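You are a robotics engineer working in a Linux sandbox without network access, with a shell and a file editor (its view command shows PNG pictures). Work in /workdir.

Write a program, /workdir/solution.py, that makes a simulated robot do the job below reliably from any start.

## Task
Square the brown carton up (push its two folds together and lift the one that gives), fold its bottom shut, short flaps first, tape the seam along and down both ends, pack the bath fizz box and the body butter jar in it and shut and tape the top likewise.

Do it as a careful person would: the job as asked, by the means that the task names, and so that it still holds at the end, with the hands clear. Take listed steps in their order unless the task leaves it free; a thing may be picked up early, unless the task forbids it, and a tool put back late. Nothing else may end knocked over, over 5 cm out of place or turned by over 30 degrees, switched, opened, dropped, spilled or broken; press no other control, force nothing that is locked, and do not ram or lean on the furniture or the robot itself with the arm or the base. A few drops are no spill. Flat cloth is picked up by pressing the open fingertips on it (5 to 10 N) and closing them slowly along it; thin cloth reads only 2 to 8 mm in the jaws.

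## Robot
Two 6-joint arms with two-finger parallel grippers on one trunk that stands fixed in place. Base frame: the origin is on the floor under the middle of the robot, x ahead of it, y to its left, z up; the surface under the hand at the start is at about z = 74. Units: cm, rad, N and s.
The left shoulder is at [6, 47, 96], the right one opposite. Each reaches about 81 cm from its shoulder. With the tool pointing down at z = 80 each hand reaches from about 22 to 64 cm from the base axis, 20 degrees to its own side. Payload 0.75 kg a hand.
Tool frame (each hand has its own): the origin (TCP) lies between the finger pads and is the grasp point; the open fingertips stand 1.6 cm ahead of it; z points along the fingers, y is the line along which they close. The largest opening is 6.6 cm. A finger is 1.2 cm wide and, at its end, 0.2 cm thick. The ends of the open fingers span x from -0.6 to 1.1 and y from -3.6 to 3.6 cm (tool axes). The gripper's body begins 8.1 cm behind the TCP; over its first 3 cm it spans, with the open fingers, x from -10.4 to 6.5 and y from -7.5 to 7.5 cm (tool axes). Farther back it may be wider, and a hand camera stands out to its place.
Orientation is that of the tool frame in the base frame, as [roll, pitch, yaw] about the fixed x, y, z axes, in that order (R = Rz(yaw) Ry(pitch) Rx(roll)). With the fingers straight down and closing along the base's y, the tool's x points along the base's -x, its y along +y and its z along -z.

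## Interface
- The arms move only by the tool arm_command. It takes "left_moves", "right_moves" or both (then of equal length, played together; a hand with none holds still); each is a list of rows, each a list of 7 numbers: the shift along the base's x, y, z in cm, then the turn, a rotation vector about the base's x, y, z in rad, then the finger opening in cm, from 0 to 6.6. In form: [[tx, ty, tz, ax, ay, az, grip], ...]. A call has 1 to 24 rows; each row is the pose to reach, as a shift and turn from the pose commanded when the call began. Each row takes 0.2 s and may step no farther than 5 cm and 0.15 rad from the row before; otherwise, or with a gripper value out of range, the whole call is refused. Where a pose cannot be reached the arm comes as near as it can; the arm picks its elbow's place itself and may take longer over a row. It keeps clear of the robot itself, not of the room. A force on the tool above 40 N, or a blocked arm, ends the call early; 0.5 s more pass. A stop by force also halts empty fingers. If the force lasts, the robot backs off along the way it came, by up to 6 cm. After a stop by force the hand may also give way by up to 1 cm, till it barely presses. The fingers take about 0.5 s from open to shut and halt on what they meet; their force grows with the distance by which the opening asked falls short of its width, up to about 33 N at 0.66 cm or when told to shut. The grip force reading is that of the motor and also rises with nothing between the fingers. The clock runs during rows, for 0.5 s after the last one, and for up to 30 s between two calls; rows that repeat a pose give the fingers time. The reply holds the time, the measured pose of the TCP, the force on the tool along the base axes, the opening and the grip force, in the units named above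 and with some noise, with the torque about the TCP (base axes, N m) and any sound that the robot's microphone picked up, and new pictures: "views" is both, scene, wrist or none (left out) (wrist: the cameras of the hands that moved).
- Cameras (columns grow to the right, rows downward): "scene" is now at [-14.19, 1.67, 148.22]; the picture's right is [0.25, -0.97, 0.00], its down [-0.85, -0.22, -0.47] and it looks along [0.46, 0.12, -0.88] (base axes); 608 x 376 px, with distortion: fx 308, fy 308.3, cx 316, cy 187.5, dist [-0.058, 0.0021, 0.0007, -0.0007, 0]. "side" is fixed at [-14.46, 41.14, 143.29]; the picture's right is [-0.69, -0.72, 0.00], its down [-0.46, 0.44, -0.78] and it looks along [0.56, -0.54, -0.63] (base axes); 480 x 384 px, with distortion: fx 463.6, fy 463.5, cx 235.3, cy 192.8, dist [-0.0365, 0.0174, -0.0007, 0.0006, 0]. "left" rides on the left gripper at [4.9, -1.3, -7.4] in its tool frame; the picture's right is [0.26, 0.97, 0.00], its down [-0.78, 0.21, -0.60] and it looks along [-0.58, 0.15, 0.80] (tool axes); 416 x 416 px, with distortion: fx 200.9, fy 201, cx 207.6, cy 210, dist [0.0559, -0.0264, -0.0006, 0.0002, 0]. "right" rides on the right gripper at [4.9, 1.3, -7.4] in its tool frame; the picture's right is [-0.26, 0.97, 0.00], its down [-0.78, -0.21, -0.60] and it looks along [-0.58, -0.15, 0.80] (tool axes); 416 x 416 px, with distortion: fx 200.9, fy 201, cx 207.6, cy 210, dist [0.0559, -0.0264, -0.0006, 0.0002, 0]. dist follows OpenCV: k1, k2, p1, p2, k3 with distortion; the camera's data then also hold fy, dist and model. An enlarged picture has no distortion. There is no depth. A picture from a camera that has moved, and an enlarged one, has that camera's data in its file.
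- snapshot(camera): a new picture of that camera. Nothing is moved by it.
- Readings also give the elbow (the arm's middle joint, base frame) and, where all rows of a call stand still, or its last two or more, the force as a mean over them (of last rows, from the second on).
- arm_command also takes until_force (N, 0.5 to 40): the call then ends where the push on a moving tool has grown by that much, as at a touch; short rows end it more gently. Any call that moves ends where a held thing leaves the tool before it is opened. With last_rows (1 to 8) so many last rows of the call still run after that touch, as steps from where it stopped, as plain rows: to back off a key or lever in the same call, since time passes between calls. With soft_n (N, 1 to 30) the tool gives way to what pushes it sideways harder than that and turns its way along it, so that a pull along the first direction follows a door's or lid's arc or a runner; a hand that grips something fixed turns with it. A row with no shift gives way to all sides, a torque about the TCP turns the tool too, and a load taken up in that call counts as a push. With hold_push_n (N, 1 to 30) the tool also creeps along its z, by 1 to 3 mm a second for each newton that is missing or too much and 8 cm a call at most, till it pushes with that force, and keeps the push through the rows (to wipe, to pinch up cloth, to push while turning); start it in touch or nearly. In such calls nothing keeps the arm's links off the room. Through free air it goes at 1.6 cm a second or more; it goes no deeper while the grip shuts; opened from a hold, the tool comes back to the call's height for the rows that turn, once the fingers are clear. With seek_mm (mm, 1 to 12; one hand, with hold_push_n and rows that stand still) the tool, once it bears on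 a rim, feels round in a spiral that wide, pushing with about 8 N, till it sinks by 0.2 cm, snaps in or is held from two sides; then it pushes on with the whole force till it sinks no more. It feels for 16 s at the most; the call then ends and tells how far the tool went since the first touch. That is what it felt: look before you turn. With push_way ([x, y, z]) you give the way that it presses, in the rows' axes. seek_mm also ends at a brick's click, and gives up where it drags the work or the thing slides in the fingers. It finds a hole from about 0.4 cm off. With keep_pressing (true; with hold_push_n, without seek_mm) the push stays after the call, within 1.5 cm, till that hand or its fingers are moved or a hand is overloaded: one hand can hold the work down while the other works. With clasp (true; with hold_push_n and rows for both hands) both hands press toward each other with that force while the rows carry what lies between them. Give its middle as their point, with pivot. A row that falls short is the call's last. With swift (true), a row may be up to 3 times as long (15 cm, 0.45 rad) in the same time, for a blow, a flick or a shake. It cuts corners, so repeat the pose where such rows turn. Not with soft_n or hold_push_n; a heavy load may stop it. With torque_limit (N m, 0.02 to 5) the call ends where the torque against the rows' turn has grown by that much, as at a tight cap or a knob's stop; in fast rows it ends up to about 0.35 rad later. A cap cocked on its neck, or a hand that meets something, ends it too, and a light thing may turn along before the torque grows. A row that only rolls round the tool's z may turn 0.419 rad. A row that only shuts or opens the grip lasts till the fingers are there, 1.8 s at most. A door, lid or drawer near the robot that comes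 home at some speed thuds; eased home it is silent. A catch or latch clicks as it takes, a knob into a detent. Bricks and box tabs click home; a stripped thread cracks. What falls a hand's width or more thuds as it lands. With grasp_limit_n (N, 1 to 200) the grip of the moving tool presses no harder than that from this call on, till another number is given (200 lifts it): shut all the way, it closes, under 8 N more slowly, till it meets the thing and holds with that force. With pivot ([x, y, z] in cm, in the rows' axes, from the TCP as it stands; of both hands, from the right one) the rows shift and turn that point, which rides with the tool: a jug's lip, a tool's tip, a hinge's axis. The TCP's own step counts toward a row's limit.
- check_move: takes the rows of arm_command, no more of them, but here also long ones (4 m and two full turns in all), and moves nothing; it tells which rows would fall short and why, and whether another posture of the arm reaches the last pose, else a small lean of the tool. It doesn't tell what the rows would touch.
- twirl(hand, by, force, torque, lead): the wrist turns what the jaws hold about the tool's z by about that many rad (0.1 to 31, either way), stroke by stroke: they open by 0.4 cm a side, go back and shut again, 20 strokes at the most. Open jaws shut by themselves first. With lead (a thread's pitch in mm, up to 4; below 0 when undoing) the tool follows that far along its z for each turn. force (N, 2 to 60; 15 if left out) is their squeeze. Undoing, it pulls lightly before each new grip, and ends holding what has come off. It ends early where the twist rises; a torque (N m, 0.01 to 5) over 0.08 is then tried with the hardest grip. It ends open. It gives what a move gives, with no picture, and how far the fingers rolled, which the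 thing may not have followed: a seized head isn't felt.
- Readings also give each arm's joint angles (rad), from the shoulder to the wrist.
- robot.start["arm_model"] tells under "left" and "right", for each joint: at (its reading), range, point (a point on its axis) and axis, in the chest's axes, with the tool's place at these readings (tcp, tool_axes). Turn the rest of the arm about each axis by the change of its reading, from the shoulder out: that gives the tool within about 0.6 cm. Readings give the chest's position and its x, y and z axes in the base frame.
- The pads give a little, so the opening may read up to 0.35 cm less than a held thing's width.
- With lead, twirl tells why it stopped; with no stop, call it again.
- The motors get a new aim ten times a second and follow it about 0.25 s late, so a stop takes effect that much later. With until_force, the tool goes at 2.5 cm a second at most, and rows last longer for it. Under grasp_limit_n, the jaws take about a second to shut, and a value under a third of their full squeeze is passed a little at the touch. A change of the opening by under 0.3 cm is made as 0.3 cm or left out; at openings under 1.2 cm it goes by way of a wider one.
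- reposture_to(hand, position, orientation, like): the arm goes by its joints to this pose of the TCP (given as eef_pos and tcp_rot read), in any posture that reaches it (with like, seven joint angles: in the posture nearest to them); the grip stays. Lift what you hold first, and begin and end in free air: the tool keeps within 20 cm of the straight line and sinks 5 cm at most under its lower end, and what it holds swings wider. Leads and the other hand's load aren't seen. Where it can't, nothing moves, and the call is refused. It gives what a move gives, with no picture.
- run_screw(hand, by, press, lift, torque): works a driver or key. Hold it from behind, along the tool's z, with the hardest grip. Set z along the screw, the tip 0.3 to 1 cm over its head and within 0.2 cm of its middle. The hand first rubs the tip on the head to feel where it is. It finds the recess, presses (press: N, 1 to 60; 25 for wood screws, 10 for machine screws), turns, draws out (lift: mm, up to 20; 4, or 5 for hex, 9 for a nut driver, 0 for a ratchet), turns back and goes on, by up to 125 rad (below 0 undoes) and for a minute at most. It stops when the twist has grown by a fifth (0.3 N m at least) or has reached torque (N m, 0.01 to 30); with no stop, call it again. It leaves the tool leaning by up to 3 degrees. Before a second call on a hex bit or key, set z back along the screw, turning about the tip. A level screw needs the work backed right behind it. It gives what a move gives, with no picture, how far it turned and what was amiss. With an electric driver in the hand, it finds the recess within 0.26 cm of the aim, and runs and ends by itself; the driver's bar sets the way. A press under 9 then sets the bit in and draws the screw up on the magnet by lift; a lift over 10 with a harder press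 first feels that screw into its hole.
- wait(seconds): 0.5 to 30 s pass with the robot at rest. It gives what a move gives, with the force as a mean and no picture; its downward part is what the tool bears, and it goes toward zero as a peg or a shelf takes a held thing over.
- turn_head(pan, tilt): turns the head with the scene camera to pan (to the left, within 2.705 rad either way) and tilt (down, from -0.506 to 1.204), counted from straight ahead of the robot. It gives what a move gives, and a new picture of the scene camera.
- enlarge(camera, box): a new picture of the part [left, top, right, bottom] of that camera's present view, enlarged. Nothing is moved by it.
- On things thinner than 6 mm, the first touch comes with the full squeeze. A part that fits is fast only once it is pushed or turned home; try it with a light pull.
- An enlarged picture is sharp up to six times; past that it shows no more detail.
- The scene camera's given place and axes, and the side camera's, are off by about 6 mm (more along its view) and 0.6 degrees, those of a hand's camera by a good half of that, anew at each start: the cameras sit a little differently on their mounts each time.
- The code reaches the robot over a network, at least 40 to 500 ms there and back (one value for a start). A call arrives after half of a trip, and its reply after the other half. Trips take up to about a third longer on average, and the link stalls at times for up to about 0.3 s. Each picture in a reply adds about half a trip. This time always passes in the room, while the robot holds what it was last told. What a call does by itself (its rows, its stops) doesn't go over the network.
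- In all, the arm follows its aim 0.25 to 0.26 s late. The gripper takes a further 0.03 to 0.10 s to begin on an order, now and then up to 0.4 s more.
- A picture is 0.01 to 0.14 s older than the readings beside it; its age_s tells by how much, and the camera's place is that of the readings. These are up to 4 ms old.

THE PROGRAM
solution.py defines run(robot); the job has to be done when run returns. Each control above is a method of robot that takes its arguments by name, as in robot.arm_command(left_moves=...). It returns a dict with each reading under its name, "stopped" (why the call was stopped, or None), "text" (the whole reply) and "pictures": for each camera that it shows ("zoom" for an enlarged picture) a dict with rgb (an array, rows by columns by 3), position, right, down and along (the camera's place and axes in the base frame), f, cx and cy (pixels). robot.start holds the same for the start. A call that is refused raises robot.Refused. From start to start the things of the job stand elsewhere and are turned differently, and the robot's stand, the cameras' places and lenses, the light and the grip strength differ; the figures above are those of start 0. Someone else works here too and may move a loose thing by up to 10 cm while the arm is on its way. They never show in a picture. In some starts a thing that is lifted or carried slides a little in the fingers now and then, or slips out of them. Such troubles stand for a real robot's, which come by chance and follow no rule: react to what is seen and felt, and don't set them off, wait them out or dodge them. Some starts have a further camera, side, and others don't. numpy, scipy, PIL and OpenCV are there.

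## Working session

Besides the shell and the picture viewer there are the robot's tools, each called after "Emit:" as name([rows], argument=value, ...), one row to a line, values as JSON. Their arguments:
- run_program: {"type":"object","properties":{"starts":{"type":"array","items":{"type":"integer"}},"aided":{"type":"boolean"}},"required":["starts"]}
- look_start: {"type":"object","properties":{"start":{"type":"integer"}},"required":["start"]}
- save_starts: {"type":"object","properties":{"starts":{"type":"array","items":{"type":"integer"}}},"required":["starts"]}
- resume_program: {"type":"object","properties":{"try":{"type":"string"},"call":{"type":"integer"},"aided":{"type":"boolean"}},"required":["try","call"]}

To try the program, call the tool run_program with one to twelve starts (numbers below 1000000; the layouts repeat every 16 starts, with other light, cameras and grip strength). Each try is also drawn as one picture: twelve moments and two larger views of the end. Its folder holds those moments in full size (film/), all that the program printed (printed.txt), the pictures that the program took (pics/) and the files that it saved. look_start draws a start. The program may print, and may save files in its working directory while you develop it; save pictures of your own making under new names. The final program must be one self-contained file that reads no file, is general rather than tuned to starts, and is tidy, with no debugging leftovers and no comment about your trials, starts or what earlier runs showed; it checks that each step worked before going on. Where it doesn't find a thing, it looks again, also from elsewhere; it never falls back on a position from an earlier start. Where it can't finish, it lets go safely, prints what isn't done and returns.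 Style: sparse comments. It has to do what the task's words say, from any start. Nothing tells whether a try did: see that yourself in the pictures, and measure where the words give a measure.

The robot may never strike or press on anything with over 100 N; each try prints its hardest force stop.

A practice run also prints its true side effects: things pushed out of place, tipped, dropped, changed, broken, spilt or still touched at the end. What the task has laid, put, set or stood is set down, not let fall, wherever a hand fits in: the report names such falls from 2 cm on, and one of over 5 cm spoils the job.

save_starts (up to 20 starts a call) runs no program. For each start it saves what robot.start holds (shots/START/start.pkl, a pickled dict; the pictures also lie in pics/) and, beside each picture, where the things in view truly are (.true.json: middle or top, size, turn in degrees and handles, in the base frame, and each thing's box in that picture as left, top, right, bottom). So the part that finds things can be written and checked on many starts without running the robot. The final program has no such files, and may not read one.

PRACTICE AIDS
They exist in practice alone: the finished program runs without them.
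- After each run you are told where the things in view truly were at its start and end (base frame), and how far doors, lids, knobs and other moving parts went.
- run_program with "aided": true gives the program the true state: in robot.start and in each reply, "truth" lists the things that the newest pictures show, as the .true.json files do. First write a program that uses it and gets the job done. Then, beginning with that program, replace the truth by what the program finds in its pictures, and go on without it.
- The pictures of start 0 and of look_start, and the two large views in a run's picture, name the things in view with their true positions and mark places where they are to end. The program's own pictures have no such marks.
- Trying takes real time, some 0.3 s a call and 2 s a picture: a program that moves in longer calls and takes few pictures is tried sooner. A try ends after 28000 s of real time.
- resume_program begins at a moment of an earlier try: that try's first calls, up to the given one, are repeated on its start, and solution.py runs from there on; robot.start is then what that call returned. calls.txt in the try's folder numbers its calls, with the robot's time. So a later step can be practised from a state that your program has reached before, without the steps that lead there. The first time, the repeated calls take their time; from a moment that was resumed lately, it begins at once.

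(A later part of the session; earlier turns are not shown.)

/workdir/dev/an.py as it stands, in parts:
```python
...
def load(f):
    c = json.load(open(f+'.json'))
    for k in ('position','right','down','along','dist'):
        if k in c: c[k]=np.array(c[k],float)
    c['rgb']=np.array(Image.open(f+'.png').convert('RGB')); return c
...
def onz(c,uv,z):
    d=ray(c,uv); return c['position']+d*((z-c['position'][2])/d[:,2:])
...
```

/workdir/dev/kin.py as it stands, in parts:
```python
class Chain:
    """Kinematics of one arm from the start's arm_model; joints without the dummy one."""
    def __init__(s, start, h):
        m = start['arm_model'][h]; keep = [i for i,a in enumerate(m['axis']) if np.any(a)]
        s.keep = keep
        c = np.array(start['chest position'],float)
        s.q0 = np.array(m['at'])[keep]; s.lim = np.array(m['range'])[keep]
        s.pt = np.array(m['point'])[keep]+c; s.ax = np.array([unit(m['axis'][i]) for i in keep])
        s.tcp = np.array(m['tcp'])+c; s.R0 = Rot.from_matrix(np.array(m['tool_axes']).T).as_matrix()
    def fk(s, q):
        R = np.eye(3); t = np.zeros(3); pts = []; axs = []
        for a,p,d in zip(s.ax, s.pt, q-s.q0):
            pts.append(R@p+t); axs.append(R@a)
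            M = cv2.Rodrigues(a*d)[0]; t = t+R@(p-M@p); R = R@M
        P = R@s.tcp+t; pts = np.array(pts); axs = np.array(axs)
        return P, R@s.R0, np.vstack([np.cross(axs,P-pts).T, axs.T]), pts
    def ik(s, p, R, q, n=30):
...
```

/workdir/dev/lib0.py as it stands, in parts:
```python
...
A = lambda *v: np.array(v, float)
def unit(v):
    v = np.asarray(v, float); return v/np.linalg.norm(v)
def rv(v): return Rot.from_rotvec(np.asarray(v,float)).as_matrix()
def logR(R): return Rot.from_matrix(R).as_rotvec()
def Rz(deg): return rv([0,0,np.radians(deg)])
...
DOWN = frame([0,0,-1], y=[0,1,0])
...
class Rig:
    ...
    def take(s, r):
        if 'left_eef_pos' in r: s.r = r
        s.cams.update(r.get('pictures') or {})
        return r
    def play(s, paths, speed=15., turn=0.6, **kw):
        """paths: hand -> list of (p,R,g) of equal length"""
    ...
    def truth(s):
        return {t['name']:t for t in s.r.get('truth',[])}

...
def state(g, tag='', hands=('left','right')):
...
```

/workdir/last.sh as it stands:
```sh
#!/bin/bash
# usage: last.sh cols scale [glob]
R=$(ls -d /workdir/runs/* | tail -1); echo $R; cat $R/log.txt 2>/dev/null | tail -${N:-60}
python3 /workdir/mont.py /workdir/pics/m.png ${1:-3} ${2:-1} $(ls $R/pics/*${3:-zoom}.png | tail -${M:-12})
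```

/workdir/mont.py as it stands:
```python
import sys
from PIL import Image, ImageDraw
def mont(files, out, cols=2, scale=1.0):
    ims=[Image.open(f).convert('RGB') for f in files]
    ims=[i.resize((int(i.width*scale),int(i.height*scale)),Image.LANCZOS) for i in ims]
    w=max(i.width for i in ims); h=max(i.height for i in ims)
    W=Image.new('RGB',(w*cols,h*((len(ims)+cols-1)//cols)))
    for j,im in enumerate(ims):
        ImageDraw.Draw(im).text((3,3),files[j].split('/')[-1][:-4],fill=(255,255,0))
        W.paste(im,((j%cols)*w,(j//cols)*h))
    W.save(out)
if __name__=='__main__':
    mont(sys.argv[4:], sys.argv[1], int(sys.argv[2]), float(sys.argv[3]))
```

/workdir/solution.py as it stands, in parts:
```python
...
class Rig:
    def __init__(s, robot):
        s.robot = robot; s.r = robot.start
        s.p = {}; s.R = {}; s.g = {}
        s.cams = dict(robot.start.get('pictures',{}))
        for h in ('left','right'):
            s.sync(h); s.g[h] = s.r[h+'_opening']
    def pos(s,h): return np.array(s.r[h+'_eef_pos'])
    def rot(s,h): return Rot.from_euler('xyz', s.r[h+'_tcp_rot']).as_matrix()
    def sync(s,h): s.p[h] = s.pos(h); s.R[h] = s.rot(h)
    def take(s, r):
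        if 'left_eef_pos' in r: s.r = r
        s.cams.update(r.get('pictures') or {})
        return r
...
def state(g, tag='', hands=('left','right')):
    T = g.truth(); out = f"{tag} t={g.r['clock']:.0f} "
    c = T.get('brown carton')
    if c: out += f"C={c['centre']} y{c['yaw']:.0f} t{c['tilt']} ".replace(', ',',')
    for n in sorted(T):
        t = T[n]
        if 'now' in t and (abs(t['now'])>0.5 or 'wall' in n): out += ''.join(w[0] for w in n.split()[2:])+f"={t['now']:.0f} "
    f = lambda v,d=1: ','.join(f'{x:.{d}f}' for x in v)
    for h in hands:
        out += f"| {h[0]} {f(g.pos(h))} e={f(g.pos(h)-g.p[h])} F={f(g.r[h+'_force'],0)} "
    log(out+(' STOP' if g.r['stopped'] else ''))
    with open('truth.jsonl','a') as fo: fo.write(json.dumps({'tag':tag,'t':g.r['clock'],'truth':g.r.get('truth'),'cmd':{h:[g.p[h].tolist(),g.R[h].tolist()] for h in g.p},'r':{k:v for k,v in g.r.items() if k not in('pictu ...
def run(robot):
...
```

```bash
cd /workdir; cat > dev/e3.py <<'EOF'
def run(robot):
    g = Rig(robot); rng = np.random.default_rng(1)
    ch = {h:Chain(robot.start,h) for h in ('left','right')}
    for h,p in (('left',[35,22,98]),('right',[35,-22,98])):
        r = g.take(robot.reposture_to(hand=h, position=p, orientation=[np.pi,0,np.pi])); g.p[h]=A(*p); g.R[h]=DOWN
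    state(g,'rp')
    for k in range(22):
        tg = {}
        for h,sg in (('left',1),('right',-1)):
            while True:
                p = A(rng.uniform(28,46), sg*rng.uniform(10,40), rng.uniform(90,102))
                out = unit(A(p[0]-6,p[1]-47*sg,0)); tilt=np.radians(rng.uniform(0,55))
                R = rv(np.cross([0,0,-1],Rz(rng.uniform(-30,30))@out)*tilt)@Rz(rng.uniform(-30,30))@DOWN
                q,e = ch[h].ik(p,R,np.delete(g.r[h+'_joint angles'],2))
                if e<0.05 and q[2]>0.7 and q[4]>0.35 and np.all(np.abs(q-np.clip(q,ch[h].lim[:,0]+.2,ch[h].lim[:,1]-.2))==0): break
            tg[h]=[(p,R,None)]
        g.play(tg, speed=[15,8][k%2]); state(g,f'm{k}')
EOF
cat dev/lib0.py dev/kin.py dev/e3.py > solution.py
```

```text
(no output)
```

Emit:
run_program(starts=[3,12], aided=true)

```text
start 3: the program ran to its end; ended at 59 s after 24 calls; force stops 0; side effects: none; picture: runs/007_start3/film.png
truly, at the start (base frame, cm): brown carton middle [36.4, -13.0, 74.2], turned -90.0 degrees; bath fizz box middle [44.8, 18.5, 77.4], turned -87.0 degrees; brown carton inside top [32.7, -13.0, 81.8], turned -90.0 degrees; body butter jar middle [35.7, 18.5, 77.6], turned -90.0 degrees; order board middle [40.0, 18.5, 74.4], turned -90.0 degrees; brown carton left bottom flap middle [28.7, -10.0, 74.8], turned to 0.0 degrees (shut 90.0, open 0.0); brown carton left wall middle [36.4, -10.0, 74.8], turned to 2.0 degrees (shut 90.0, open 0.0); brown carton front bottom flap middle [28.3, -13.0, 74.2], turned to 0.0 degrees (shut 90.0, open 0.0); brown carton left top flap middle [44.2, -10.0, 74.8], turned to 0.0 degrees (shut 90.0, open 0.0); brown carton back wall middle [36.4, -28.0, 75.1], turned to 178.0 degrees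 (shut 90.0, open 0.0); brown carton back bottom flap middle [28.3, -28.0, 75.1], turned to 0.0 degrees (shut 90.0, open 0.0); brown carton front top flap middle [44.6, -13.0, 74.2], turned to 0.0 degrees (shut 90.0, open 0.0); brown carton back top flap middle [44.6, -28.0, 75.1], turned to 0.0 degrees (shut 90.0, open 0.0); red tape gun middle [41.0, -48.0, 76.9], turned 10.0 degrees
truly, at the end (base frame, cm): brown carton middle [36.4, -13.0, 74.2], turned -90.0 degrees; bath fizz box middle [44.8, 18.5, 77.4], turned -87.0 degrees; brown carton inside top [32.7, -13.0, 81.8], turned -90.0 degrees; body butter jar middle [35.7, 18.5, 77.6], turned -90.0 degrees; order board middle [40.0, 18.5, 74.4], turned -90.0 degrees; brown carton back top flap middle [44.6, -28.0, 75.1], turned to 0.0 degrees (shut 90.0, open 0.0); brown carton back wall middle [36.4, -28.0, 75.1], turned to 178.0 degrees (shut 90.0, open 0.0); brown carton front top flap middle [44.6, -13.0, 74.2], turned to 0.0 degrees (shut 90.0, open 0.0); brown carton left top flap middle [44.2, -10.0, 74.8], turned to 0.0 degrees (shut 90.0, open 0.0); brown carton left wall middle [36.4, -10.0, 74.8], turned to 2.0 degrees (shut 90.0, open 0.0); brown carton back bottom flap middle [28.3, -28.0, 75.1], turned to 0.0 degrees (shut 90.0, open 0.0); red tape gun middle [41.0, -48.0, 76.9], turned 10.0 degrees; brown carton front bottom flap middle [28.3, -13.0, 74.2], turned to 0.0 degrees (shut 90.0, open 0.0); brown carton left bottom flap middle [28.7, -10.0, 74.8], turned to 0.0 degrees (shut 90.0, open 0.0); carton leaflet middle [77.0, -15.0, 87.3], turned -90.0 degrees
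truly, parts that move: brown carton left bottom flap turns from 90 (shut) to 0 (open) degrees: 0 at the start, 0 to 0 on the way, 0 at the end; brown carton left wall turns from 90 (shut) to 0 (open) degrees: 2 at the start, 2 to 2 on the way, 2 at the end; brown carton front bottom flap turns from 90 (shut) to 0 (open) degrees: 0 at the start, 0 to 0 on the way, 0 at the end; brown carton left top flap turns from 90 (shut) to 0 (open) degrees: 0 at the start, 0 to 0 on the way, 0 at the end; brown carton back wall turns from 90 (shut) to 0 (open) degrees: 178 at the start, 178 to 178 on the way, 178 at the end; brown carton back bottom flap turns from 90 (shut) to 0 (open) degrees: 0 at the start, 0 to 0 on the way, 0 at the end; brown carton front top flap turns from 90 (shut) to 0 (open) degrees: 0 at the start, 0 to 0 on the way, 0 at the end; brown carton back top flap turns from 90 (shut) to 0 (open) degrees: 0 at the start, 0 to 0 on the way, 0 at the end

start 12: the program ran to its end; ended at 61 s after 24 calls; force stops 0; side effects: none; picture: runs/007_start12/film.png
truly, at the start (base frame, cm): brown carton middle [34.7, -2.0, 74.2], turned -87.0 degrees; bath fizz box middle [46.5, 24.6, 77.4], turned -86.0 degrees; brown carton inside top [31.0, -2.2, 81.8], turned -87.0 degrees; body butter jar middle [37.4, 24.4, 77.6], turned -89.0 degrees; order board middle [41.7, 24.5, 74.4], turned -89.0 degrees; brown carton left bottom flap middle [26.9, 0.6, 74.8], turned to 0.0 degrees (shut 90.0, open 0.0); brown carton front bottom flap middle [26.6, -2.4, 74.2], turned to 0.0 degrees (shut 90.0, open 0.0); brown carton left wall middle [34.6, 1.0, 74.8], turned to 2.0 degrees (shut 90.0, open 0.0); brown carton back bottom flap middle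 [27.4, -17.4, 75.1], turned to 0.0 degrees (shut 90.0, open 0.0); brown carton back wall middle [35.6, -16.9, 75.1], turned to 178.0 degrees (shut 90.0, open 0.0); brown carton left top flap middle [42.3, 1.5, 74.8], turned to 0.0 degrees (shut 90.0, open 0.0); brown carton front top flap middle [42.9, -1.5, 74.2], turned to 0.0 degrees (shut 90.0, open 0.0); brown carton back top flap middle [43.7, -16.5, 75.1], turned to 0.0 degrees (shut 90.0, open 0.0)
truly, at the end (base frame, cm): brown carton middle [34.7, -2.0, 74.2], turned -87.0 degrees; bath fizz box middle [46.5, 24.6, 77.4], turned -86.0 degrees; brown carton inside top [31.0, -2.2, 81.8], turned -87.0 degrees; body butter jar middle [37.4, 24.4, 77.6], turned -89.0 degrees; order board middle [41.7, 24.5, 74.4], turned -89.0 degrees; brown carton back top flap middle [43.7, -16.5, 75.1], turned to 0.0 degrees (shut 90.0, open 0.0); brown carton back wall middle [35.6, -16.9, 75.1], turned to 178.0 degrees (shut 90.0, open 0.0); red tape gun middle [41.0, -43.0, 76.9], turned 10.0 degrees; brown carton back bottom flap middle [27.4, -17.4, 75.1], turned to 0.0 degrees (shut 90.0, open 0.0); brown carton left wall middle [34.6, 1.0, 74.8], turned to 2.0 degrees (shut 90.0, open 0.0); brown carton front top flap middle [42.9, -1.5, 74.2], turned to 0.0 degrees (shut 90.0, open 0.0); brown carton left bottom flap middle [26.9, 0.6, 74.8], turned to 0.0 degrees (shut 90.0, open 0.0); brown carton left top flap middle [42.3, 1.5, 74.8], turned to 0.0 degrees (shut 90.0, open 0.0); brown carton front bottom flap middle [26.6, -2.4, 74.2], turned to 0.0 degrees (shut 90.0, open 0.0); carton leaflet middle [73.2, -5.2, 87.3], turned -96.0 degrees
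truly, parts that move: brown carton left bottom flap turns from 90 (shut) to 0 (open) degrees: 0 at the start, 0 to 0 on the way, 0 at the end; brown carton front bottom flap turns from 90 (shut) to 0 (open) degrees: 0 at the start, 0 to 0 on the way, 0 at the end; brown carton left wall turns from 90 (shut) to 0 (open) degrees: 2 at the start, 2 to 2 on the way, 2 at the end; brown carton back bottom flap turns from 90 (shut) to 0 (open) degrees: 0 at the start, 0 to 0 on the way, 0 at the end; brown carton back wall turns from 90 (shut) to 0 (open) degrees: 178 at the start, 178 to 178 on the way, 178 at the end; brown carton left top flap turns from 90 (shut) to 0 (open) degrees: 0 at the start, 0 to 0 on the way, 0 at the end; brown carton front top flap turns from 90 (shut) to 0 (open) degrees: 0 at the start, 0 to 0 on the way, 0 at the end; brown carton back top flap turns from 90 (shut) to 0 (open) degrees: 0 at the start, 0 to 0 on the way, 0 at the end
```

```bash
cd /workdir; python3 - <<'EOF'
import sys,glob; sys.path.insert(0,'/workdir/dev')
from an import *
exec(open('/workdir/dev/kin.py').read())
for run in sorted(glob.glob('runs/*'))[-2:]:
  st=pickle.load(open('shots/%s/start.pkl'%run.split('start')[1],'rb'))
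  for h in ('right','left'):
    ch=Chain(st,h); D=[]; prev=None
    for l in list(open(run+'/truth.jsonl')):
        d=json.loads(l); r=d['r']; q=np.delete(r[h+'_joint angles'],2)
        p,R=np.array(d['cmd'][h][0]),np.array(d['cmd'][h][1])
        qc,e=ch.ik(p,R,q); P,_,J,pts=ch.fk(q)
        if prev is not None:
            qb,_=ch.ik(p+0.1*(prev[0]-p), rv(0.1*logR(prev[1]@R.T))@R, qc)
            rad=lambda X:np.hypot(*(X-pts[0])[:2])*np.sign((X-pts[0])[:2]@(P-pts[0])[:2])
            D.append(np.r_[(qc-qb)*1000,(q-qc)*1000,rad(pts[2]),rad(pts[4]),rad(P)])
        prev=(p,R)
    D=np.array(D); out=f'{run} {h}: '
    for j in range(6):
        for sg in (1,-1):
            m=D[:,j]*sg>6; v=D[m,6+j]; out+=f'{v.mean():.0f}±{v.std():.0f}'+(' / ' if sg>0 else ' | ')
    print(out)
    for sg in (1,-1):
        m=D[:,1]*sg>6; print('   j2',sg,[(int(a),int(b)) for a,b in sorted(zip(D[m,13],D[m,7]))])
EOF
```

```text
runs/007_start12 right: -6±5 / 5±4 | 1±6 / 25±9 | -7±4 / 18±7 | -8±5 / 10±6 | -6±6 / 10±3 | -10±7 / 6±8 | 
   j2 1 [(28, -3), (28, 2), (29, 19), (29, -3), (31, 0), (33, 2), (33, 4), (35, -2), (36, -3), (40, 1), (44, -1), (44, 3), (47, 3), (48, -4)]
   j2 -1 [(15, 12), (17, 18), (20, 19), (23, 19), (23, 23), (24, 38), (28, 36), (30, 29)]
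runs/007_start12 left: -2±4 / 5±3 | -1±3 / 28±10 | -4±3 / 16±5 | -7±9 / 3±6 | -4±4 / 9±4 | -2±5 / 8±12 | 
   j2 1 [(27, 0), (28, 0), (28, -11), (32, -1), (32, -1), (33, 0), (37, 0), (38, -1), (39, -2), (43, 0), (46, 3)]
   j2 -1 [(11, 10), (17, 12), (25, 25), (31, 36), (32, 34), (33, 33), (34, 36), (36, 38)]
runs/007_start3 right: -5±2 / 4±2 | 1±7 / 28±5 | -5±3 / 18±7 | -7±3 / 9±4 | -5±6 / 6±5 | -7±5 / 3±5 | 
   j2 1 [(28, -2), (28, -3), (29, 20), (29, -1), (31, 3), (33, 0), (33, -7), (35, 0), (37, 1), (40, 3), (44, -7), (44, 1), (47, 5), (48, 0)]
   j2 -1 [(15, 21), (17, 24), (20, 22), (23, 26), (23, 30), (24, 29), (28, 34), (30, 32)]
runs/007_start3 left: -4±2 / 6±4 | -2±2 / 30±8 | -1±3 / 18±5 | -7±5 / 3±4 | -8±4 / 7±5 | -2±6 / 8±6 | 
   j2 1 [(27, 0), (28, 1), (28, -3), (32, -1), (32, -3), (33, -5), (37, 0), (38, -1), (39, -3), (43, 2), (46, -3)]
   j2 -1 [(11, 17), (17, 17), (25, 28), (31, 31), (32, 34), (33, 36), (34, 36), (36, 38)]
```

```bash
cd /workdir; cat > dev/core.py <<'EOF'
import cv2
import numpy as np
from scipy.spatial.transform import Rotation as Rot

HANDS = ('left', 'right')
X, Y, Z = np.eye(3)
TIP = 1.6


class Trouble(Exception):
    """A step that cannot be carried out."""


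def vec(*v):
    return np.array(v, float)


def unit(v):
    v = np.asarray(v, float)
    return v / np.linalg.norm(v)


def expm(w):
    return cv2.Rodrigues(np.asarray(w, float))[0]


def logm(R):
    return Rot.from_matrix(R).as_rotvec()


def turn(axis, deg):
    return expm(unit(axis) * np.radians(deg))


def heading(deg):
    return turn(Z, deg) @ X


def frame(z, x=None, y=None):
    z = unit(z)
    if x is None:
        x = np.cross(y, z)
    x = unit(x - z * (x @ z))
    return np.column_stack([x, np.cross(z, x), z])


DOWN = frame(-Z, y=Y)


class Arm:
    """Kinematics of one arm, and the lag that friction gives its joints."""

    def __init__(self, start, side):
        model = start['arm_model'][side]
        chest = vec(*start['chest position'])
        self.side = side
        self.used = [i for i, a in enumerate(model['axis']) if np.any(a)]
        self.q0 = np.array(model['at'])[self.used]
        self.limits = np.array(model['range'])[self.used]
        self.points = np.array(model['point'])[self.used] + chest
        self.axes = np.array([unit(model['axis'][i]) for i in self.used])
        self.tcp = vec(*model['tcp']) + chest
        self.R0 = Rot.from_matrix(np.array(model['tool_axes']).T).as_matrix()
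        self.shoulder = self.points[1]
        self.grip = start[side + '_opening']
        self.trim = np.zeros(6)

    def fk(self, q):
        R, t, points, axes = np.eye(3), np.zeros(3), [], []
        for a, p, d in zip(self.axes, self.points, q - self.q0):
            points.append(R @ p + t)
            axes.append(R @ a)
            M = expm(a * d)
            t, R = t + R @ (p - M @ p), R @ M
        return R @ self.tcp + t, R @ self.R0, np.array(points), np.array(axes)

    def ik(self, p, R, q, margin=0.05):
        weight = vec(1, 1, 1, 20, 20, 20)
        for _ in range(40):
            P, Q, points, axes = self.fk(q)
            e = np.r_[p - P, logm(R @ Q.T)] * weight
            if e @ e < 1e-5:
                break
            J = np.vstack([np.cross(axes, P - points).T, axes.T]) * weight[:, None]
            d = np.linalg.solve(J.T @ J + 0.05 * np.eye(6), J.T @ e)
            q = np.clip(q + d * min(1, 0.4 / np.abs(d).max()),
                        self.limits[:, 0] + margin, self.limits[:, 1] - margin)
        return q, np.sqrt(e @ e)

    def lag_band(self, q):
        reach = np.hypot(*(self.fk(q)[2][4] - self.shoulder)[:2])
        return vec(-4, 0, -4, -6, -6, -4) / 1e3, vec(4, 8 + 0.8 * reach, 17, 6, 7, 4) / 1e3


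class Rig:
    """Cartesian moves of both arms, with their friction made up for."""

    def __init__(self, robot):
        self.robot = robot
        self.read = robot.start
        self.cams = dict(robot.start.get('pictures') or {})
        self.arm = {h: Arm(robot.start, h) for h in HANDS}
        for h in HANDS:
            self.sync(h)

    def pos(self, h):
        return vec(*self.read[h + '_eef_pos'])

    def rot(self, h):
        return Rot.from_euler('xyz', self.read[h + '_tcp_rot']).as_matrix()

    def tip(self, h):
        return self.pos(h) + TIP * self.rot(h)[:, 2]

    def joints(self, h):
        return np.array(self.read[h + '_joint angles'])[self.arm[h].used]

    def force(self, h):
        return vec(*self.read[h + '_force'])

    def opening(self, h):
        return self.read[h + '_opening']

    def lag(self, h):
        return self.pos(h) - self.arm[h].p

    def take(self, reply):
        if 'left_eef_pos' in reply:
            self.read = reply
        self.cams.update(reply.get('pictures') or {})
        return reply

    def sync(self, h):
        a = self.arm[h]
        a.p, a.R, a.q = self.pos(h), self.rot(h), self.joints(h)
        a.sent, a.off = (a.p, a.R), -a.trim

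    def repose(self, h, p=None, R=None, like=None):
        p = self.pos(h) if p is None else p
        R = self.rot(h) if R is None else R
        like = self.read[h + '_joint angles'] if like is None else np.insert(like, 2, 0).tolist()
        self.take(self.robot.reposture_to(hand=h, position=p.tolist(), like=like,
                                          orientation=Rot.from_matrix(R).as_euler('xyz').tolist()))
        self.sync(h)
        a = self.arm[h]
        a.sent = (p, R)
        a.off = a.q - a.ik(p, R, a.q, 0)[0] - a.trim

    def plan(self, paths, speed, spin):
        """Rows of (aim, joints, lag, pose to send, grip) for each hand."""
        rows = {h: [] for h in paths}
        last = {h: (self.arm[h].p, self.arm[h].R, self.arm[h].grip) for h in paths}
        state = {h: (self.arm[h].q, self.arm[h].off) for h in paths}
        for step in zip(*paths.values()):
            aim = {h: tuple(old if new is None else new for new, old in zip(s, last[h]))
                   for h, s in zip(paths, step)}
            swing = {h: logm(aim[h][1] @ last[h][1].T) for h in paths}
            n = max(max(np.linalg.norm(aim[h][0] - last[h][0]) / speed,
                        np.linalg.norm(swing[h]) / spin) for h in paths)
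            n = max(1, int(np.ceil(n / 0.2 - 1e-6)))
            for h in paths:
                a, (p0, R0, _), (q, off) = self.arm[h], last[h], state[h]
                for k in range(1, n + 1):
                    p, R = p0 + (aim[h][0] - p0) * k / n, expm(swing[h] * k / n) @ R0
                    new, miss = a.ik(p, R, q)
                    if miss > 0.3:
                        raise Trouble(f'the {h} hand cannot reach {np.round(p)}')
                    low, high = a.lag_band(new)
                    off = np.clip(off - 6 * (new - q), np.minimum(low, off), np.maximum(high, off))
                    q = new
                    rows[h].append(((p, R), q, off, a.fk(q - off - a.trim)[:2], aim[h][2]))
                state[h] = (q, off)
            last = aim
        return rows

    def move(self, paths, speed=14.0, spin=0.55, **options):
        """Follows lists of (position, orientation, grip), None for 'as it is'. False if stopped."""
        rows = self.plan(paths, min(speed, 20), min(spin, 0.65))
        sent = {h: self.arm[h].sent for h in rows}
        ready = []
        for step in zip(*rows.values()):
            step = dict(zip(rows, step))
            swing = {h: logm(r[3][1] @ sent[h][1].T) for h, r in step.items()}
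            n = int(max(max(np.linalg.norm(r[3][0] - sent[h][0]) / 4.9, np.linalg.norm(swing[h]) / 0.148)
                        for h, r in step.items())) + 1
            for k in range(1, n + 1):
                ready.append({h: (*r[:3], (sent[h][0] + (r[3][0] - sent[h][0]) * k / n,
                                           expm(swing[h] * k / n) @ sent[h][1]), r[4])
                              for h, r in step.items()})
            sent = {h: r[3] for h, r in step.items()}
        for i in range(0, len(ready), 24):
            part = ready[i:i + 24]
            moves = {h + '_moves': [[*(r[h][3][0] - self.arm[h].sent[0]).tolist(),
                                     *logm(r[h][3][1] @ self.arm[h].sent[1].T).tolist(),
                                     float(np.clip(r[h][4], 0, 6.6))] for r in part] for h in rows}
            reply = self.take(self.robot.arm_command(**moves, **options))
            for h, r in part[-1].items():
                a = self.arm[h]
                (a.p, a.R), a.q, a.off, a.sent, a.grip = r
            if reply['stopped']:
                for h in rows:
                    self.sync(h)
                return False
        return True

    def go(self, h, p=None, R=None, grip=None, **options):
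        return self.move({h: [(p, R, grip)]}, **options)

    def shift(self, h, d, **options):
        return self.go(h, self.arm[h].p + d, **options)

    def settle(self, *hands):
        """In free air: takes up what the hands are still off their aims."""
        for h in hands:
            a = self.arm[h]
            now = self.joints(h)
            low, high = a.lag_band(now)
            edge = (a.off <= low + 1e-4) | (a.off >= high - 1e-4)
            a.trim = a.trim + (now - a.q) * edge
            a.off = a.off + (now - a.q) * ~edge
            a.q = now
        self.move({h: [(None, None, None)] for h in hands})


def project(cam, points):
    d = np.asarray(points, float) - cam['position']
    depth = d @ cam['along']
    x, y = d @ cam['right'] / depth, d @ cam['down'] / depth
    if 'dist' in cam:
        k1, k2, p1, p2, k3 = cam['dist']
        r2 = x * x + y * y
        s = 1 + k1 * r2 + k2 * r2 ** 2 + k3 * r2 ** 3
        x, y = (x * s + 2 * p1 * x * y + p2 * (r2 + 2 * x * x),
                y * s + p1 * (r2 + 2 * y * y) + 2 * p2 * x * y)
    return np.stack([cam['cx'] + cam['f'] * x, cam['cy'] + cam.get('fy', cam['f']) * y], -1)
EOF
cat > dev/dbg.py <<'EOF'

import json, pickle, os
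from PIL import Image
np.set_printoptions(precision=2, suppress=True, linewidth=160)
def log(*a):
    with open('log.txt','a') as f: print(*a, file=f)
def truth(g): return {t['name']:t for t in g.read.get('truth') or []}
def fmt(v,d=1): return ','.join(f'{x:.{d}f}' for x in v)
def state(g, tag='', hands=HANDS, rot=False):
    T = truth(g); out = f"{tag} t={g.read['clock']:.0f} "
    c = T.get('brown carton')
    if c: out += f"C={fmt(c['centre'])} y{c['yaw']:.0f} t{c['tilt']} "
    for n in sorted(T):
        t = T[n]
        if 'now' in t and (abs(t['now'])>0.5 and 'flap' in n or 'left wall' in n or 'right wall' in n and 'brown carton left wall' not in T): out += ''.join(w[0] for w in n.split()[2:])+f"={t['now']:.0f} "
    for h in hands:
        out += f"| {h[0]} {fmt(g.tip(h))} e={fmt(g.lag(h))} F={fmt(g.force(h),0)} "
        if rot: out += f"re={fmt(np.degrees(logm(g.rot(h)@g.arm[h].R.T)))} o={g.opening(h)} "
    log(out+(' STOP' if g.read['stopped'] else ''))
    with open('truth.jsonl','a') as fo: fo.write(json.dumps({'tag':tag,'t':g.read['clock'],'truth':g.read.get('truth'),'aim':{h:[g.arm[h].p.tolist(),g.arm[h].R.tolist()] for h in HANDS},'r':{k:v for k,v in g.read.items() if k not in('pictures','truth','arm_model')}})+'\n')
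def snap(g,cam): return g.take(g.robot.snapshot(camera=cam))['pictures'][cam]
def zoom(g,cam,P,half):
    c = g.cams[cam]; H,W = c['rgb'].shape[:2]
    u,v = project(c,P); hw = half*c['f']/np.linalg.norm(np.asarray(P)-c['position']); hh = hw*H/W
    box = [int(max(0,u-hw)),int(max(0,v-hh)),int(min(W,u+hw)),int(min(H,v+hh))]
    try: return g.take(g.robot.enlarge(camera=cam,box=box))['pictures']['zoom']
    except g.robot.Refused as e: log('refused',e)
def head(g,pan,tilt): return g.take(g.robot.turn_head(pan=pan,tilt=tilt))
def tp(P,R,grip=None): return (np.asarray(P,float)-TIP*R[:,2],R,grip)
EOF
cat > dev/e4.py <<'EOF'
def run(robot):
    g = Rig(robot)
    for h in HANDS: g.repose(h)
    head(g,0.0,0.85)
    c = vec(*truth(g)['brown carton']['centre']); yaw=truth(g)['brown carton']['yaw']
    Q = turn(Z,yaw+90); W = lambda *v: vec(c[0],c[1],0)+Q@vec(*v)
    def RL(t): return Q@frame(turn(X,-t)@-Z, x=Y)
    def RR(t): return Q@frame(turn(X,t)@-Z, x=-Y)
    # close look at the folds
    R = Q@turn(Y,-35)@DOWN
    g.move({'left':[tp(W(-12,11,86),R,6.6),tp(W(-12,11,77),R,6.6)]}); g.settle('left'); state(g,'look',['left'],True)
    snap(g,'left'); zoom(g,'left',W(-4.3,10.5,74.5),3)
    g.shift('left',10*Z)
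    for tl,tr in ((22,0),(22,22),(13,13),(0,0)):
        L,R = RL(tl),RR(tr)
        g.move({'left':[tp(W(0,13,82),L,0),tp(W(0,13,76),L,0)],'right':[tp(W(0,-28,82),R,0),tp(W(0,-28,76),R,0)]})
        g.settle(*HANDS); state(g,f'above {tl} {tr}',rot=True)
        zt={}
        for h,y,Rr in (('left',13,L),('right',-28,R)):
            g.move({h:[tp(W(0,y,74.8),Rr)]},speed=3)
            for z in np.arange(74.5,72.9,-0.4):
                g.move({h:[tp(W(0,y,z),Rr)]},speed=3)
                if g.lag(h)[2]>0.35: break
            zt[h]=g.tip(h)[2]; state(g,f'table {z:.1f}',[h])
        zl,zr = zt['left']+0.1, zt['right']+0.15
        g.move({'left':[tp(W(0,13,zl+.3),L),tp(W(0,11.3,zl),L)],'right':[tp(W(0,-28,zr+.3),R),tp(W(0,-26.3,zr),R)]},speed=3); state(g,'near')
        for k in range(1,6):
            ok=g.move({'left':[tp(W(0,11.3-0.45*k,zl),L)],'right':[tp(W(0,-26.3+0.45*k,zr),R)]},speed=2)
            if k>1: state(g,f'push{k}')
            if not ok or truth(g)['brown carton left wall']['now']>4 or min(g.force('left')[1],-g.force('right')[1])>27: break
        snap(g,'left'); snap(g,'right')
        if truth(g)['brown carton left wall']['now']>4: break
        g.move({'left':[tp(W(0,13,75),L)],'right':[tp(W(0,-28,75),R)]},speed=4)
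    zoom(g,'scene',W(0,-7,78),30)
EOF
cat dev/core.py dev/dbg.py dev/e4.py > solution.py
```

```text
(no output)
```

Emit:
run_program(starts=[12], aided=true)

```text
start 12: the program ran to its end; ended at 92 s after 70 calls; force stops 18, the hardest at 85 N; side effects: none; picture: runs/008_start12/film.png
truly, at the start (base frame, cm): brown carton middle [34.7, -2.0, 74.2], turned -87.0 degrees; bath fizz box middle [46.5, 24.6, 77.4], turned -86.0 degrees; brown carton inside top [31.0, -2.2, 81.8], turned -87.0 degrees; body butter jar middle [37.4, 24.4, 77.6], turned -89.0 degrees; order board middle [41.7, 24.5, 74.4], turned -89.0 degrees; brown carton left bottom flap middle [26.9, 0.6, 74.8], turned to 0.0 degrees (shut 90.0, open 0.0); brown carton front bottom flap middle [26.6, -2.4, 74.2], turned to 0.0 degrees (shut 90.0, open 0.0); brown carton left wall middle [34.6, 1.0, 74.8], turned to 2.0 degrees (shut 90.0, open 0.0); brown carton back bottom flap middle [27.4, -17.4, 75.1], turned to 0.0 degrees (shut 90.0, open 0.0); brown carton back wall middle [35.6, -16.9, 75.1], turned to 178.0 degrees (shut 90.0, open 0.0); brown carton left top flap middle [42.3, 1.5, 74.8], turned to 0.0 degrees (shut 90.0, open 0.0); brown carton front top flap middle [42.9, -1.5, 74.2], turned to 0.0 degrees (shut 90.0, open 0.0); brown carton back top flap middle [43.7, -16.5, 75.1], turned to 0.0 degrees (shut 90.0, open 0.0)
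truly, at the end (base frame, cm): brown carton middle [35.2, -2.7, 74.2], turned -88.0 degrees; bath fizz box middle [46.5, 24.6, 77.4], turned -86.0 degrees; brown carton inside top [31.5, -2.8, 81.9], turned -88.0 degrees; body butter jar middle [37.4, 24.4, 77.6], turned -89.0 degrees; brown carton left wall middle [35.1, 0.3, 74.8], turned to 2.0 degrees (shut 90.0, open 0.0); brown carton right wall middle [35.8, -20.7, 74.4], turned to 2.0 degrees (shut 90.0, open 0.0); brown carton left top flap middle [42.9, 0.6, 74.8], turned to 0.0 degrees (shut 90.0, open 0.0); brown carton left bottom flap middle [27.4, 0.1, 74.8], turned to 0.0 degrees (shut 90.0, open 0.0); brown carton right bottom flap middle [28.1, -20.9, 74.4], turned to -0.0 degrees (shut 90.0, open 0.0); brown carton back wall middle [35.7, -17.7, 75.1], turned to 178.0 degrees (shut 90.0, open 0.0); brown carton front top flap middle [43.4, -2.4, 74.2], turned to -0.0 degrees (shut 90.0, open 0.0); red tape gun middle [41.0, -43.0, 76.9], turned 10.0 degrees; brown carton front bottom flap middle [27.1, -3.0, 74.2], turned to -0.0 degrees (shut 90.0, open 0.0); brown carton back top flap middle [43.9, -17.4, 75.1], turned to 0.0 degrees (shut 90.0, open 0.0); brown carton back bottom flap middle [27.6, -17.9, 75.1], turned to 0.0 degrees (shut 90.0, open 0.0); order board middle [41.7, 24.5, 74.4], turned -89.0 degrees
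truly, parts that move: brown carton left bottom flap turns from 90 (shut) to 0 (open) degrees: 0 at the start, 0 to 0 on the way, 0 at the end; brown carton front bottom flap turns from 90 (shut) to 0 (open) degrees: 0 at the start, 0 to 0 on the way, -0 at the end; brown carton left wall turns from 90 (shut) to 0 (open) degrees: 2 at the start, 2 to 2 on the way, 2 at the end; brown carton back bottom flap turns from 90 (shut) to 0 (open) degrees: 0 at the start, 0 to 0 on the way, 0 at the end; brown carton back wall turns from 90 (shut) to 0 (open) degrees: 178 at the start, 178 to 178 on the way, 178 at the end; brown carton left top flap turns from 90 (shut) to 0 (open) degrees: 0 at the start, 0 to 0 on the way, 0 at the end; brown carton front top flap turns from 90 (shut) to 0 (open) degrees: 0 at the start, 0 to 0 on the way, -0 at the end; brown carton back top flap turns from 90 (shut) to 0 (open) degrees: 0 at the start, 0 to 0 on the way, 0 at the end
```

```bash
cd /workdir; ./last.sh; R=$(ls -d runs/* | tail -1); python3 mont.py pics/m.png 4 0.9 $(ls $R/pics/*.png | grep -v 000_ | grep -v scene)
```

```text
/workdir/runs/008_start12
look t=8 C=34.7,-2.0,74.2 y-87 t0 lw=2 | l 22.0,8.5,81.0 e=-0.1,0.1,4.0 F=-0,-2,5 re=-0.3,-0.0,-0.3 o=6.59 
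above 22 0 t=16 lw=2 | l 34.0,11.7,75.6 e=-0.1,0.6,-0.4 F=-7,8,5 re=2.3,-1.4,0.8 o=0.0 | r 36.2,-30.0,75.9 e=0.0,-0.0,-0.1 F=5,4,1 re=0.1,-0.1,0.3 o=0.0 
table 73.7 t=20 lw=2 | l 34.3,11.7,74.4 e=0.2,0.7,0.7 F=-2,4,23 
table 73.3 t=26 lw=2 | r 36.1,-30.2,74.0 e=-0.1,-0.2,0.7 F=-7,-4,28 
near t=28 lw=2 | l 34.2,11.1,74.4 e=0.0,0.0,0.0 F=2,-4,0 | r 36.1,-28.3,74.0 e=0.0,0.0,0.0 F=2,3,-1  STOP
above 22 22 t=35 C=34.7,-2.0,74.2 y-87 t0 lw=2 | l 35.1,10.6,74.4 e=0.0,-0.0,0.0 F=1,-1,1 re=-0.1,-0.2,-0.1 o=0.0 | r 36.1,-30.1,79.6 e=0.1,0.0,0.2 F=-0,0,-7 re=-0.1,0.0,-0.1 o=0.0 
table 73.7 t=40 C=34.7,-2.0,74.2 y-87 t0 lw=2 | l 34.5,10.2,74.4 e=0.4,-0.8,0.7 F=-2,5,21 
table 74.5 t=43 C=34.7,-2.0,74.2 y-87 t0 lw=2 | r 36.7,-29.9,75.1 e=0.5,0.1,0.6 F=-7,-4,5 
near t=45 C=34.7,-2.0,74.2 y-87 t0 lw=2 | l 34.4,10.2,74.4 e=0.0,0.0,0.0 F=-6,6,18 | r 36.7,-29.5,76.0 e=0.0,0.0,0.0 F=5,2,-1  STOP
push2 t=48 C=35.1,-2.9,74.2 y-89 t0 lw=2 | l 35.0,7.5,74.4 e=0.0,0.0,0.0 F=6,-4,-2 | r 36.4,-27.5,75.6 e=0.0,0.0,0.0 F=-3,-0,-1  STOP
above 13 13 t=54 C=35.1,-3.0,74.2 y-89 t0 lw=2 | l 33.5,9.3,74.3 e=0.0,0.0,0.0 F=-3,4,5 re=0.0,0.0,-0.1 o=0.0 | r 36.4,-29.9,79.8 e=0.1,0.1,0.1 F=-3,-0,-6 re=-0.1,0.1,-0.2 o=0.0 
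table 73.3 t=60 C=35.1,-3.0,74.2 y-89 t0 lw=2 | l 34.1,10.5,74.3 e=0.0,0.0,0.0 F=-3,2,4  STOP
table 73.7 t=65 C=35.1,-3.0,74.2 y-89 t0 lw=2 | r 36.0,-30.0,74.1 e=-0.2,-0.0,0.4 F=-13,-6,12 
near t=67 C=35.1,-3.0,74.2 y-89 t0 lw=2 | l 34.4,10.0,74.3 e=0.0,0.0,0.0 F=2,2,10 | r 36.2,-29.3,74.7 e=0.0,0.0,0.0 F=7,4,-2  STOP
push2 t=70 C=35.2,-2.7,74.3 y-88 t1 lw=2 | l 35.3,7.8,74.3 e=0.0,0.0,0.0 F=3,-2,3 | r 36.4,-28.3,74.5 e=0.0,0.0,0.0 F=2,-0,0  STOP
above 0 0 t=76 C=35.2,-2.7,74.2 y-88 t0 lw=2 | l 32.6,8.4,74.2 e=-0.0,0.0,0.0 F=-2,2,6 re=0.0,0.1,-0.0 o=0.0 | r 36.1,-29.8,80.1 e=0.0,0.1,0.1 F=-2,-0,-9 re=0.2,0.1,-0.2 o=0.0 
table 73.3 t=82 C=35.2,-2.7,74.2 y-88 t0 lw=2 | l 33.8,10.7,74.1 e=0.0,0.0,0.0 F=-1,2,5  STOP
table 74.5 t=86 C=35.2,-2.7,74.2 y-88 t0 lw=2 | r 36.4,-29.8,75.1 e=0.2,0.2,0.6 F=2,3,6 
near t=87 C=35.2,-2.7,74.2 y-88 t0 lw=2 | l 34.2,10.3,74.1 e=0.0,0.0,0.0 F=5,-6,5 | r 36.3,-29.2,76.0 e=0.0,0.0,0.0 F=6,4,-1  STOP
```

View /workdir/pics/m.png

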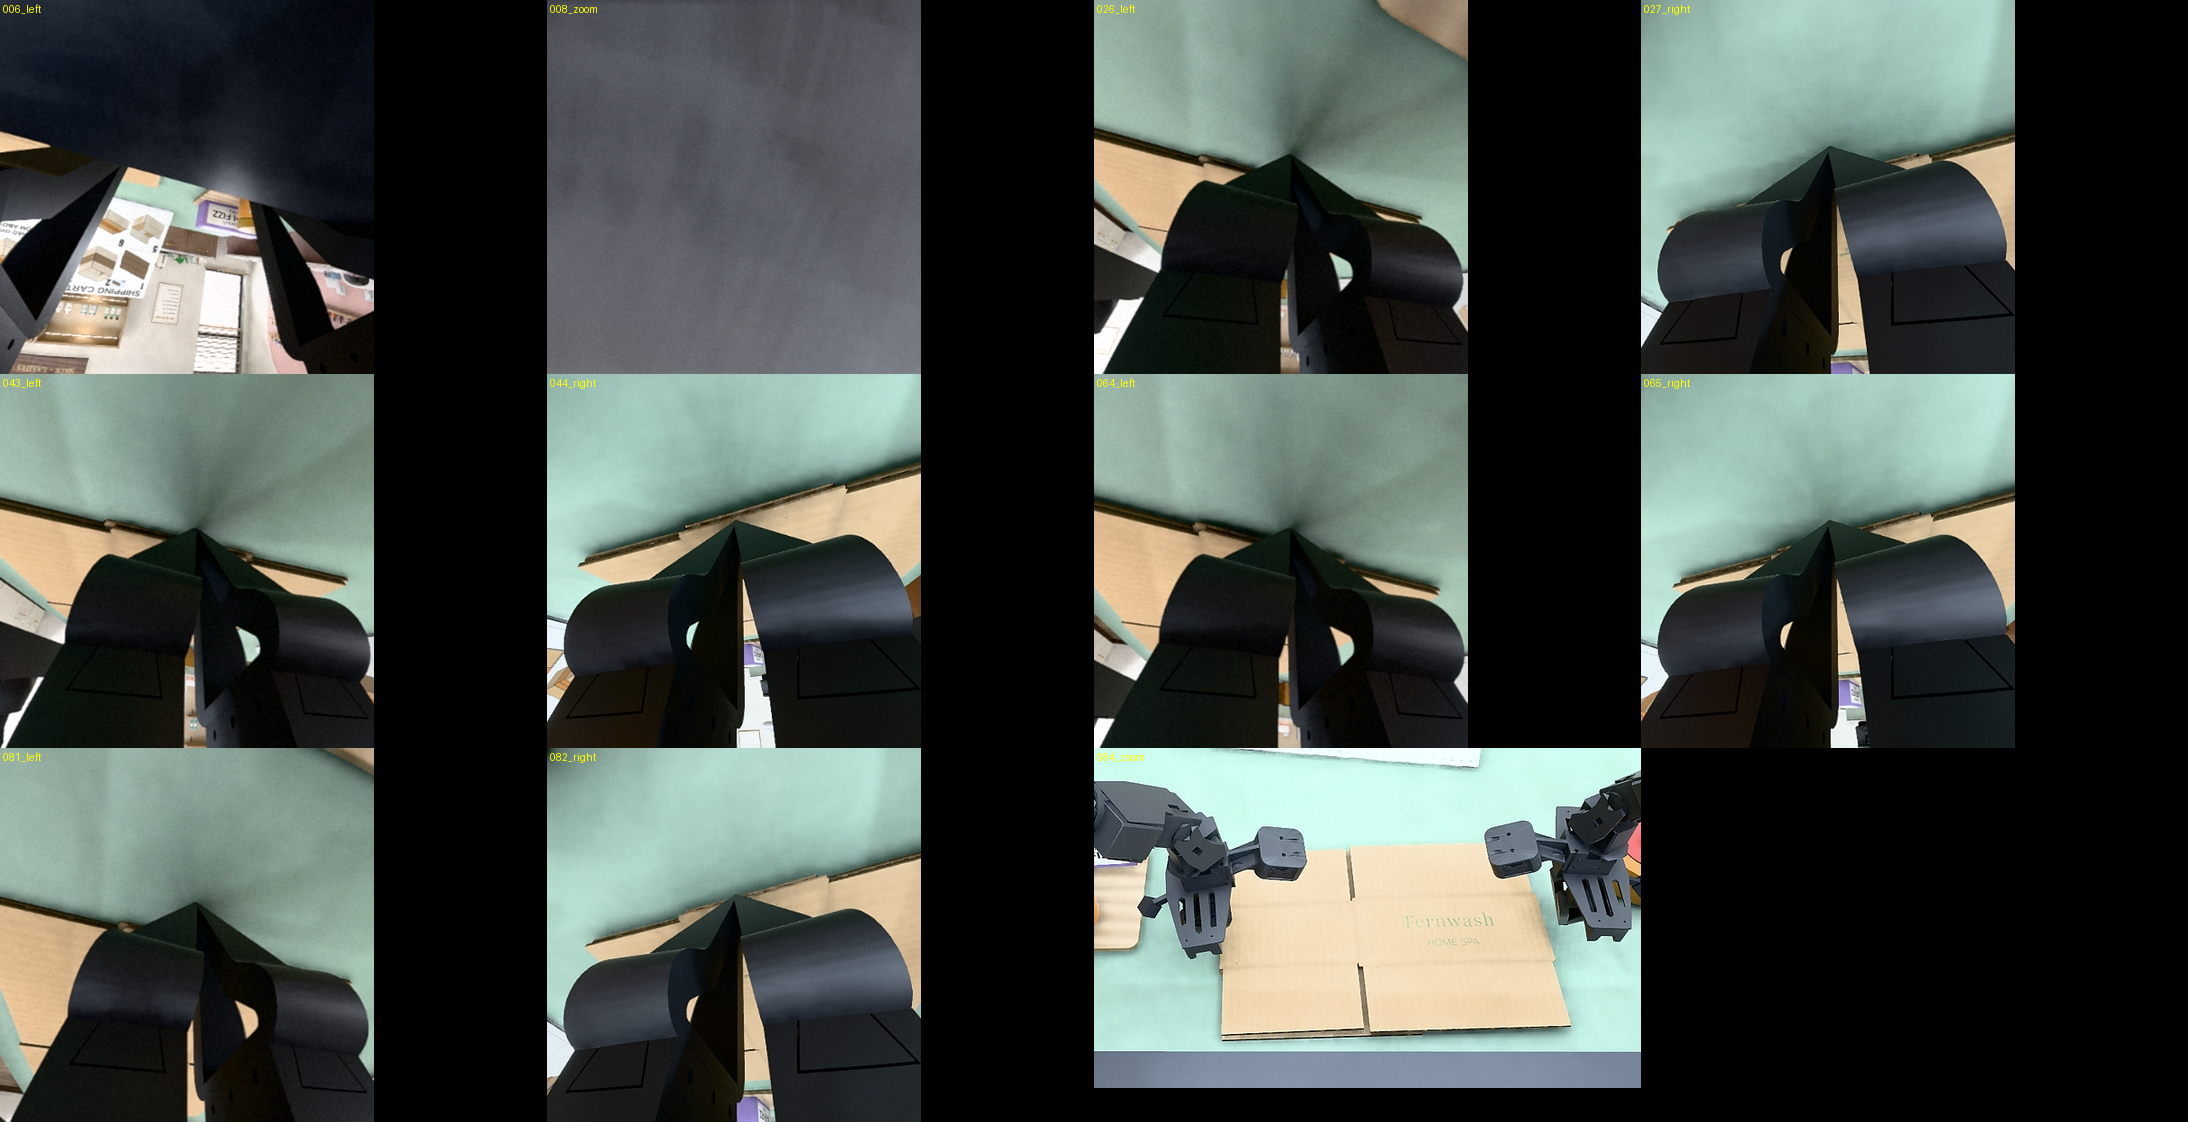

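```bash
cd /workdir; python3 - <<'EOF'
import sys,glob; sys.path.insert(0,'/workdir/dev')
from an import *
for l in list(open('runs/008_start12/truth.jsonl'))[:1]:
    d=json.loads(l); print(d['r']['text'][-700:]); print(list(d['r']))
c=load('runs/008_start12/pics/006_left'); print(c['position'])
s=load('runs/008_start12/pics/084_zoom')
for z in (75,76,77,78,79,80,81):
    print(z, onz(c,[[5,148],[200,199],[410,252]],z)[:,0], onz(s,[[50,338],[550,338]],z)[:,0])
EOF
```

```text
.477, 0.454, 0.0, 1.925, -0.81, 0.909, 2.084]
left_elbow: [7.71, 28.59, 120.3]
left hand out of reach, approached as far as the arm can: row 1 (row 1: the arm would meet the robot's body; short by 3.9 cm and 0.017 rad)
right_eef_pos: [28.21, -6.7, 105.68]
right_tcp_rot: [-3.124, -0.007, 3.141]
right_force: [0.4, -0.2, 3.3]
right_ft_torque: [-0.06, 0.04, -0.01]
right_opening: 6.59
right_gripper_force: 0.0
right_joint angles: [1.068, 0.379, 0.0, 1.058, 0.0, 1.723, 1.066]
right_elbow: [14.0, -32.41, 121.68]
left joints allow a turn about the tool's z of: [0.0, 0.0]
chest position: [0.0, -0.01, 96.01]
chest axes: [[1.0, 0.0, 0.0], [0.0, 1.0, 0.0], [0.0, 0.0, 1.0]]
head pan, tilt: [-0.002, 0.852]
['stopped', 'text', 'clock', 'left_eef_pos', 'left_tcp_rot', 'left_force', 'left_ft_torque', 'left_opening', 'left_gripper_force', 'left_joint angles', 'left_elbow', 'left hand out of reach, approached as far as the arm can', 'right_eef_pos', 'right_tcp_rot', 'right_force', 'right_ft_torque', 'right_opening', 'right_gripper_force', 'right_joint angles', 'right_elbow', "left joints allow a turn about the tool's z of", 'chest position', 'chest axes', 'head pan, tilt']
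[12.9   6.66 85.59]
75 [38.05 38.94 39.99] [20.94 20.87]
76 [35.68 36.48 37.43] [20.49 20.43]
77 [33.3  34.03 34.87] [20.04 19.98]
78 [30.93 31.57 32.31] [19.6  19.54]
79 [28.55 29.11 29.76] [19.15 19.09]
80 [26.18 26.65 27.2 ] [18.71 18.65]
81 [23.8  24.19 24.64] [18.26 18.2 ]
```

```bash
cd /workdir; python3 - <<'EOF'
s=open('dev/core.py').read()
s=s.replace("""            if reply['stopped']:
                for h in rows:
                    self.sync(h)
                return False
""","""            short = [h for h in rows if any(k.startswith(h + ' hand out of reach') for k in reply)]
            if reply['stopped'] or short:
                for h in rows if reply['stopped'] else short:
                    self.sync(h)
                return False
""")
s=s.replace("a.trim = a.trim + (now - a.q) * edge","a.trim = np.clip(a.trim + (now - a.q) * edge, -0.03, 0.03)")
open('dev/core.py','w').write(s)
s=open('dev/dbg.py').read()
s=s.replace("log(out+(' STOP' if g.read['stopped'] else ''))","log(out+(' STOP' if g.read['stopped'] else '')+''.join(' SHORT '+str(v)[:110] for k,v in g.read.items() if 'out of reach' in k))")
open('dev/dbg.py','w').write(s)
s=open('dev/e4.py').read()
a=s.index("    # close look"); b=s.index("    for tl,tr")
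s=s[:a]+"""    R = Q@turn(Y,-10)@DOWN
    g.move({'left':[tp(W(-4,12.5,86),R,6.6),tp(W(-4,12.5,76.5),R,6.6)]}); g.settle('left'); state(g,'look',['left'],True)
    snap(g,'left'); zoom(g,'left',W(-4.3,10.5,74.5),2)
    g.shift('left',8*Z); snap(g,'scene')
"""+s[b:]
s=s.replace("        snap(g,'left'); snap(g,'right')\n","")
open('dev/e4.py','w').write(s)
EOF
cat dev/core.py dev/dbg.py dev/e4.py > solution.py
```

```text
(no output)
```

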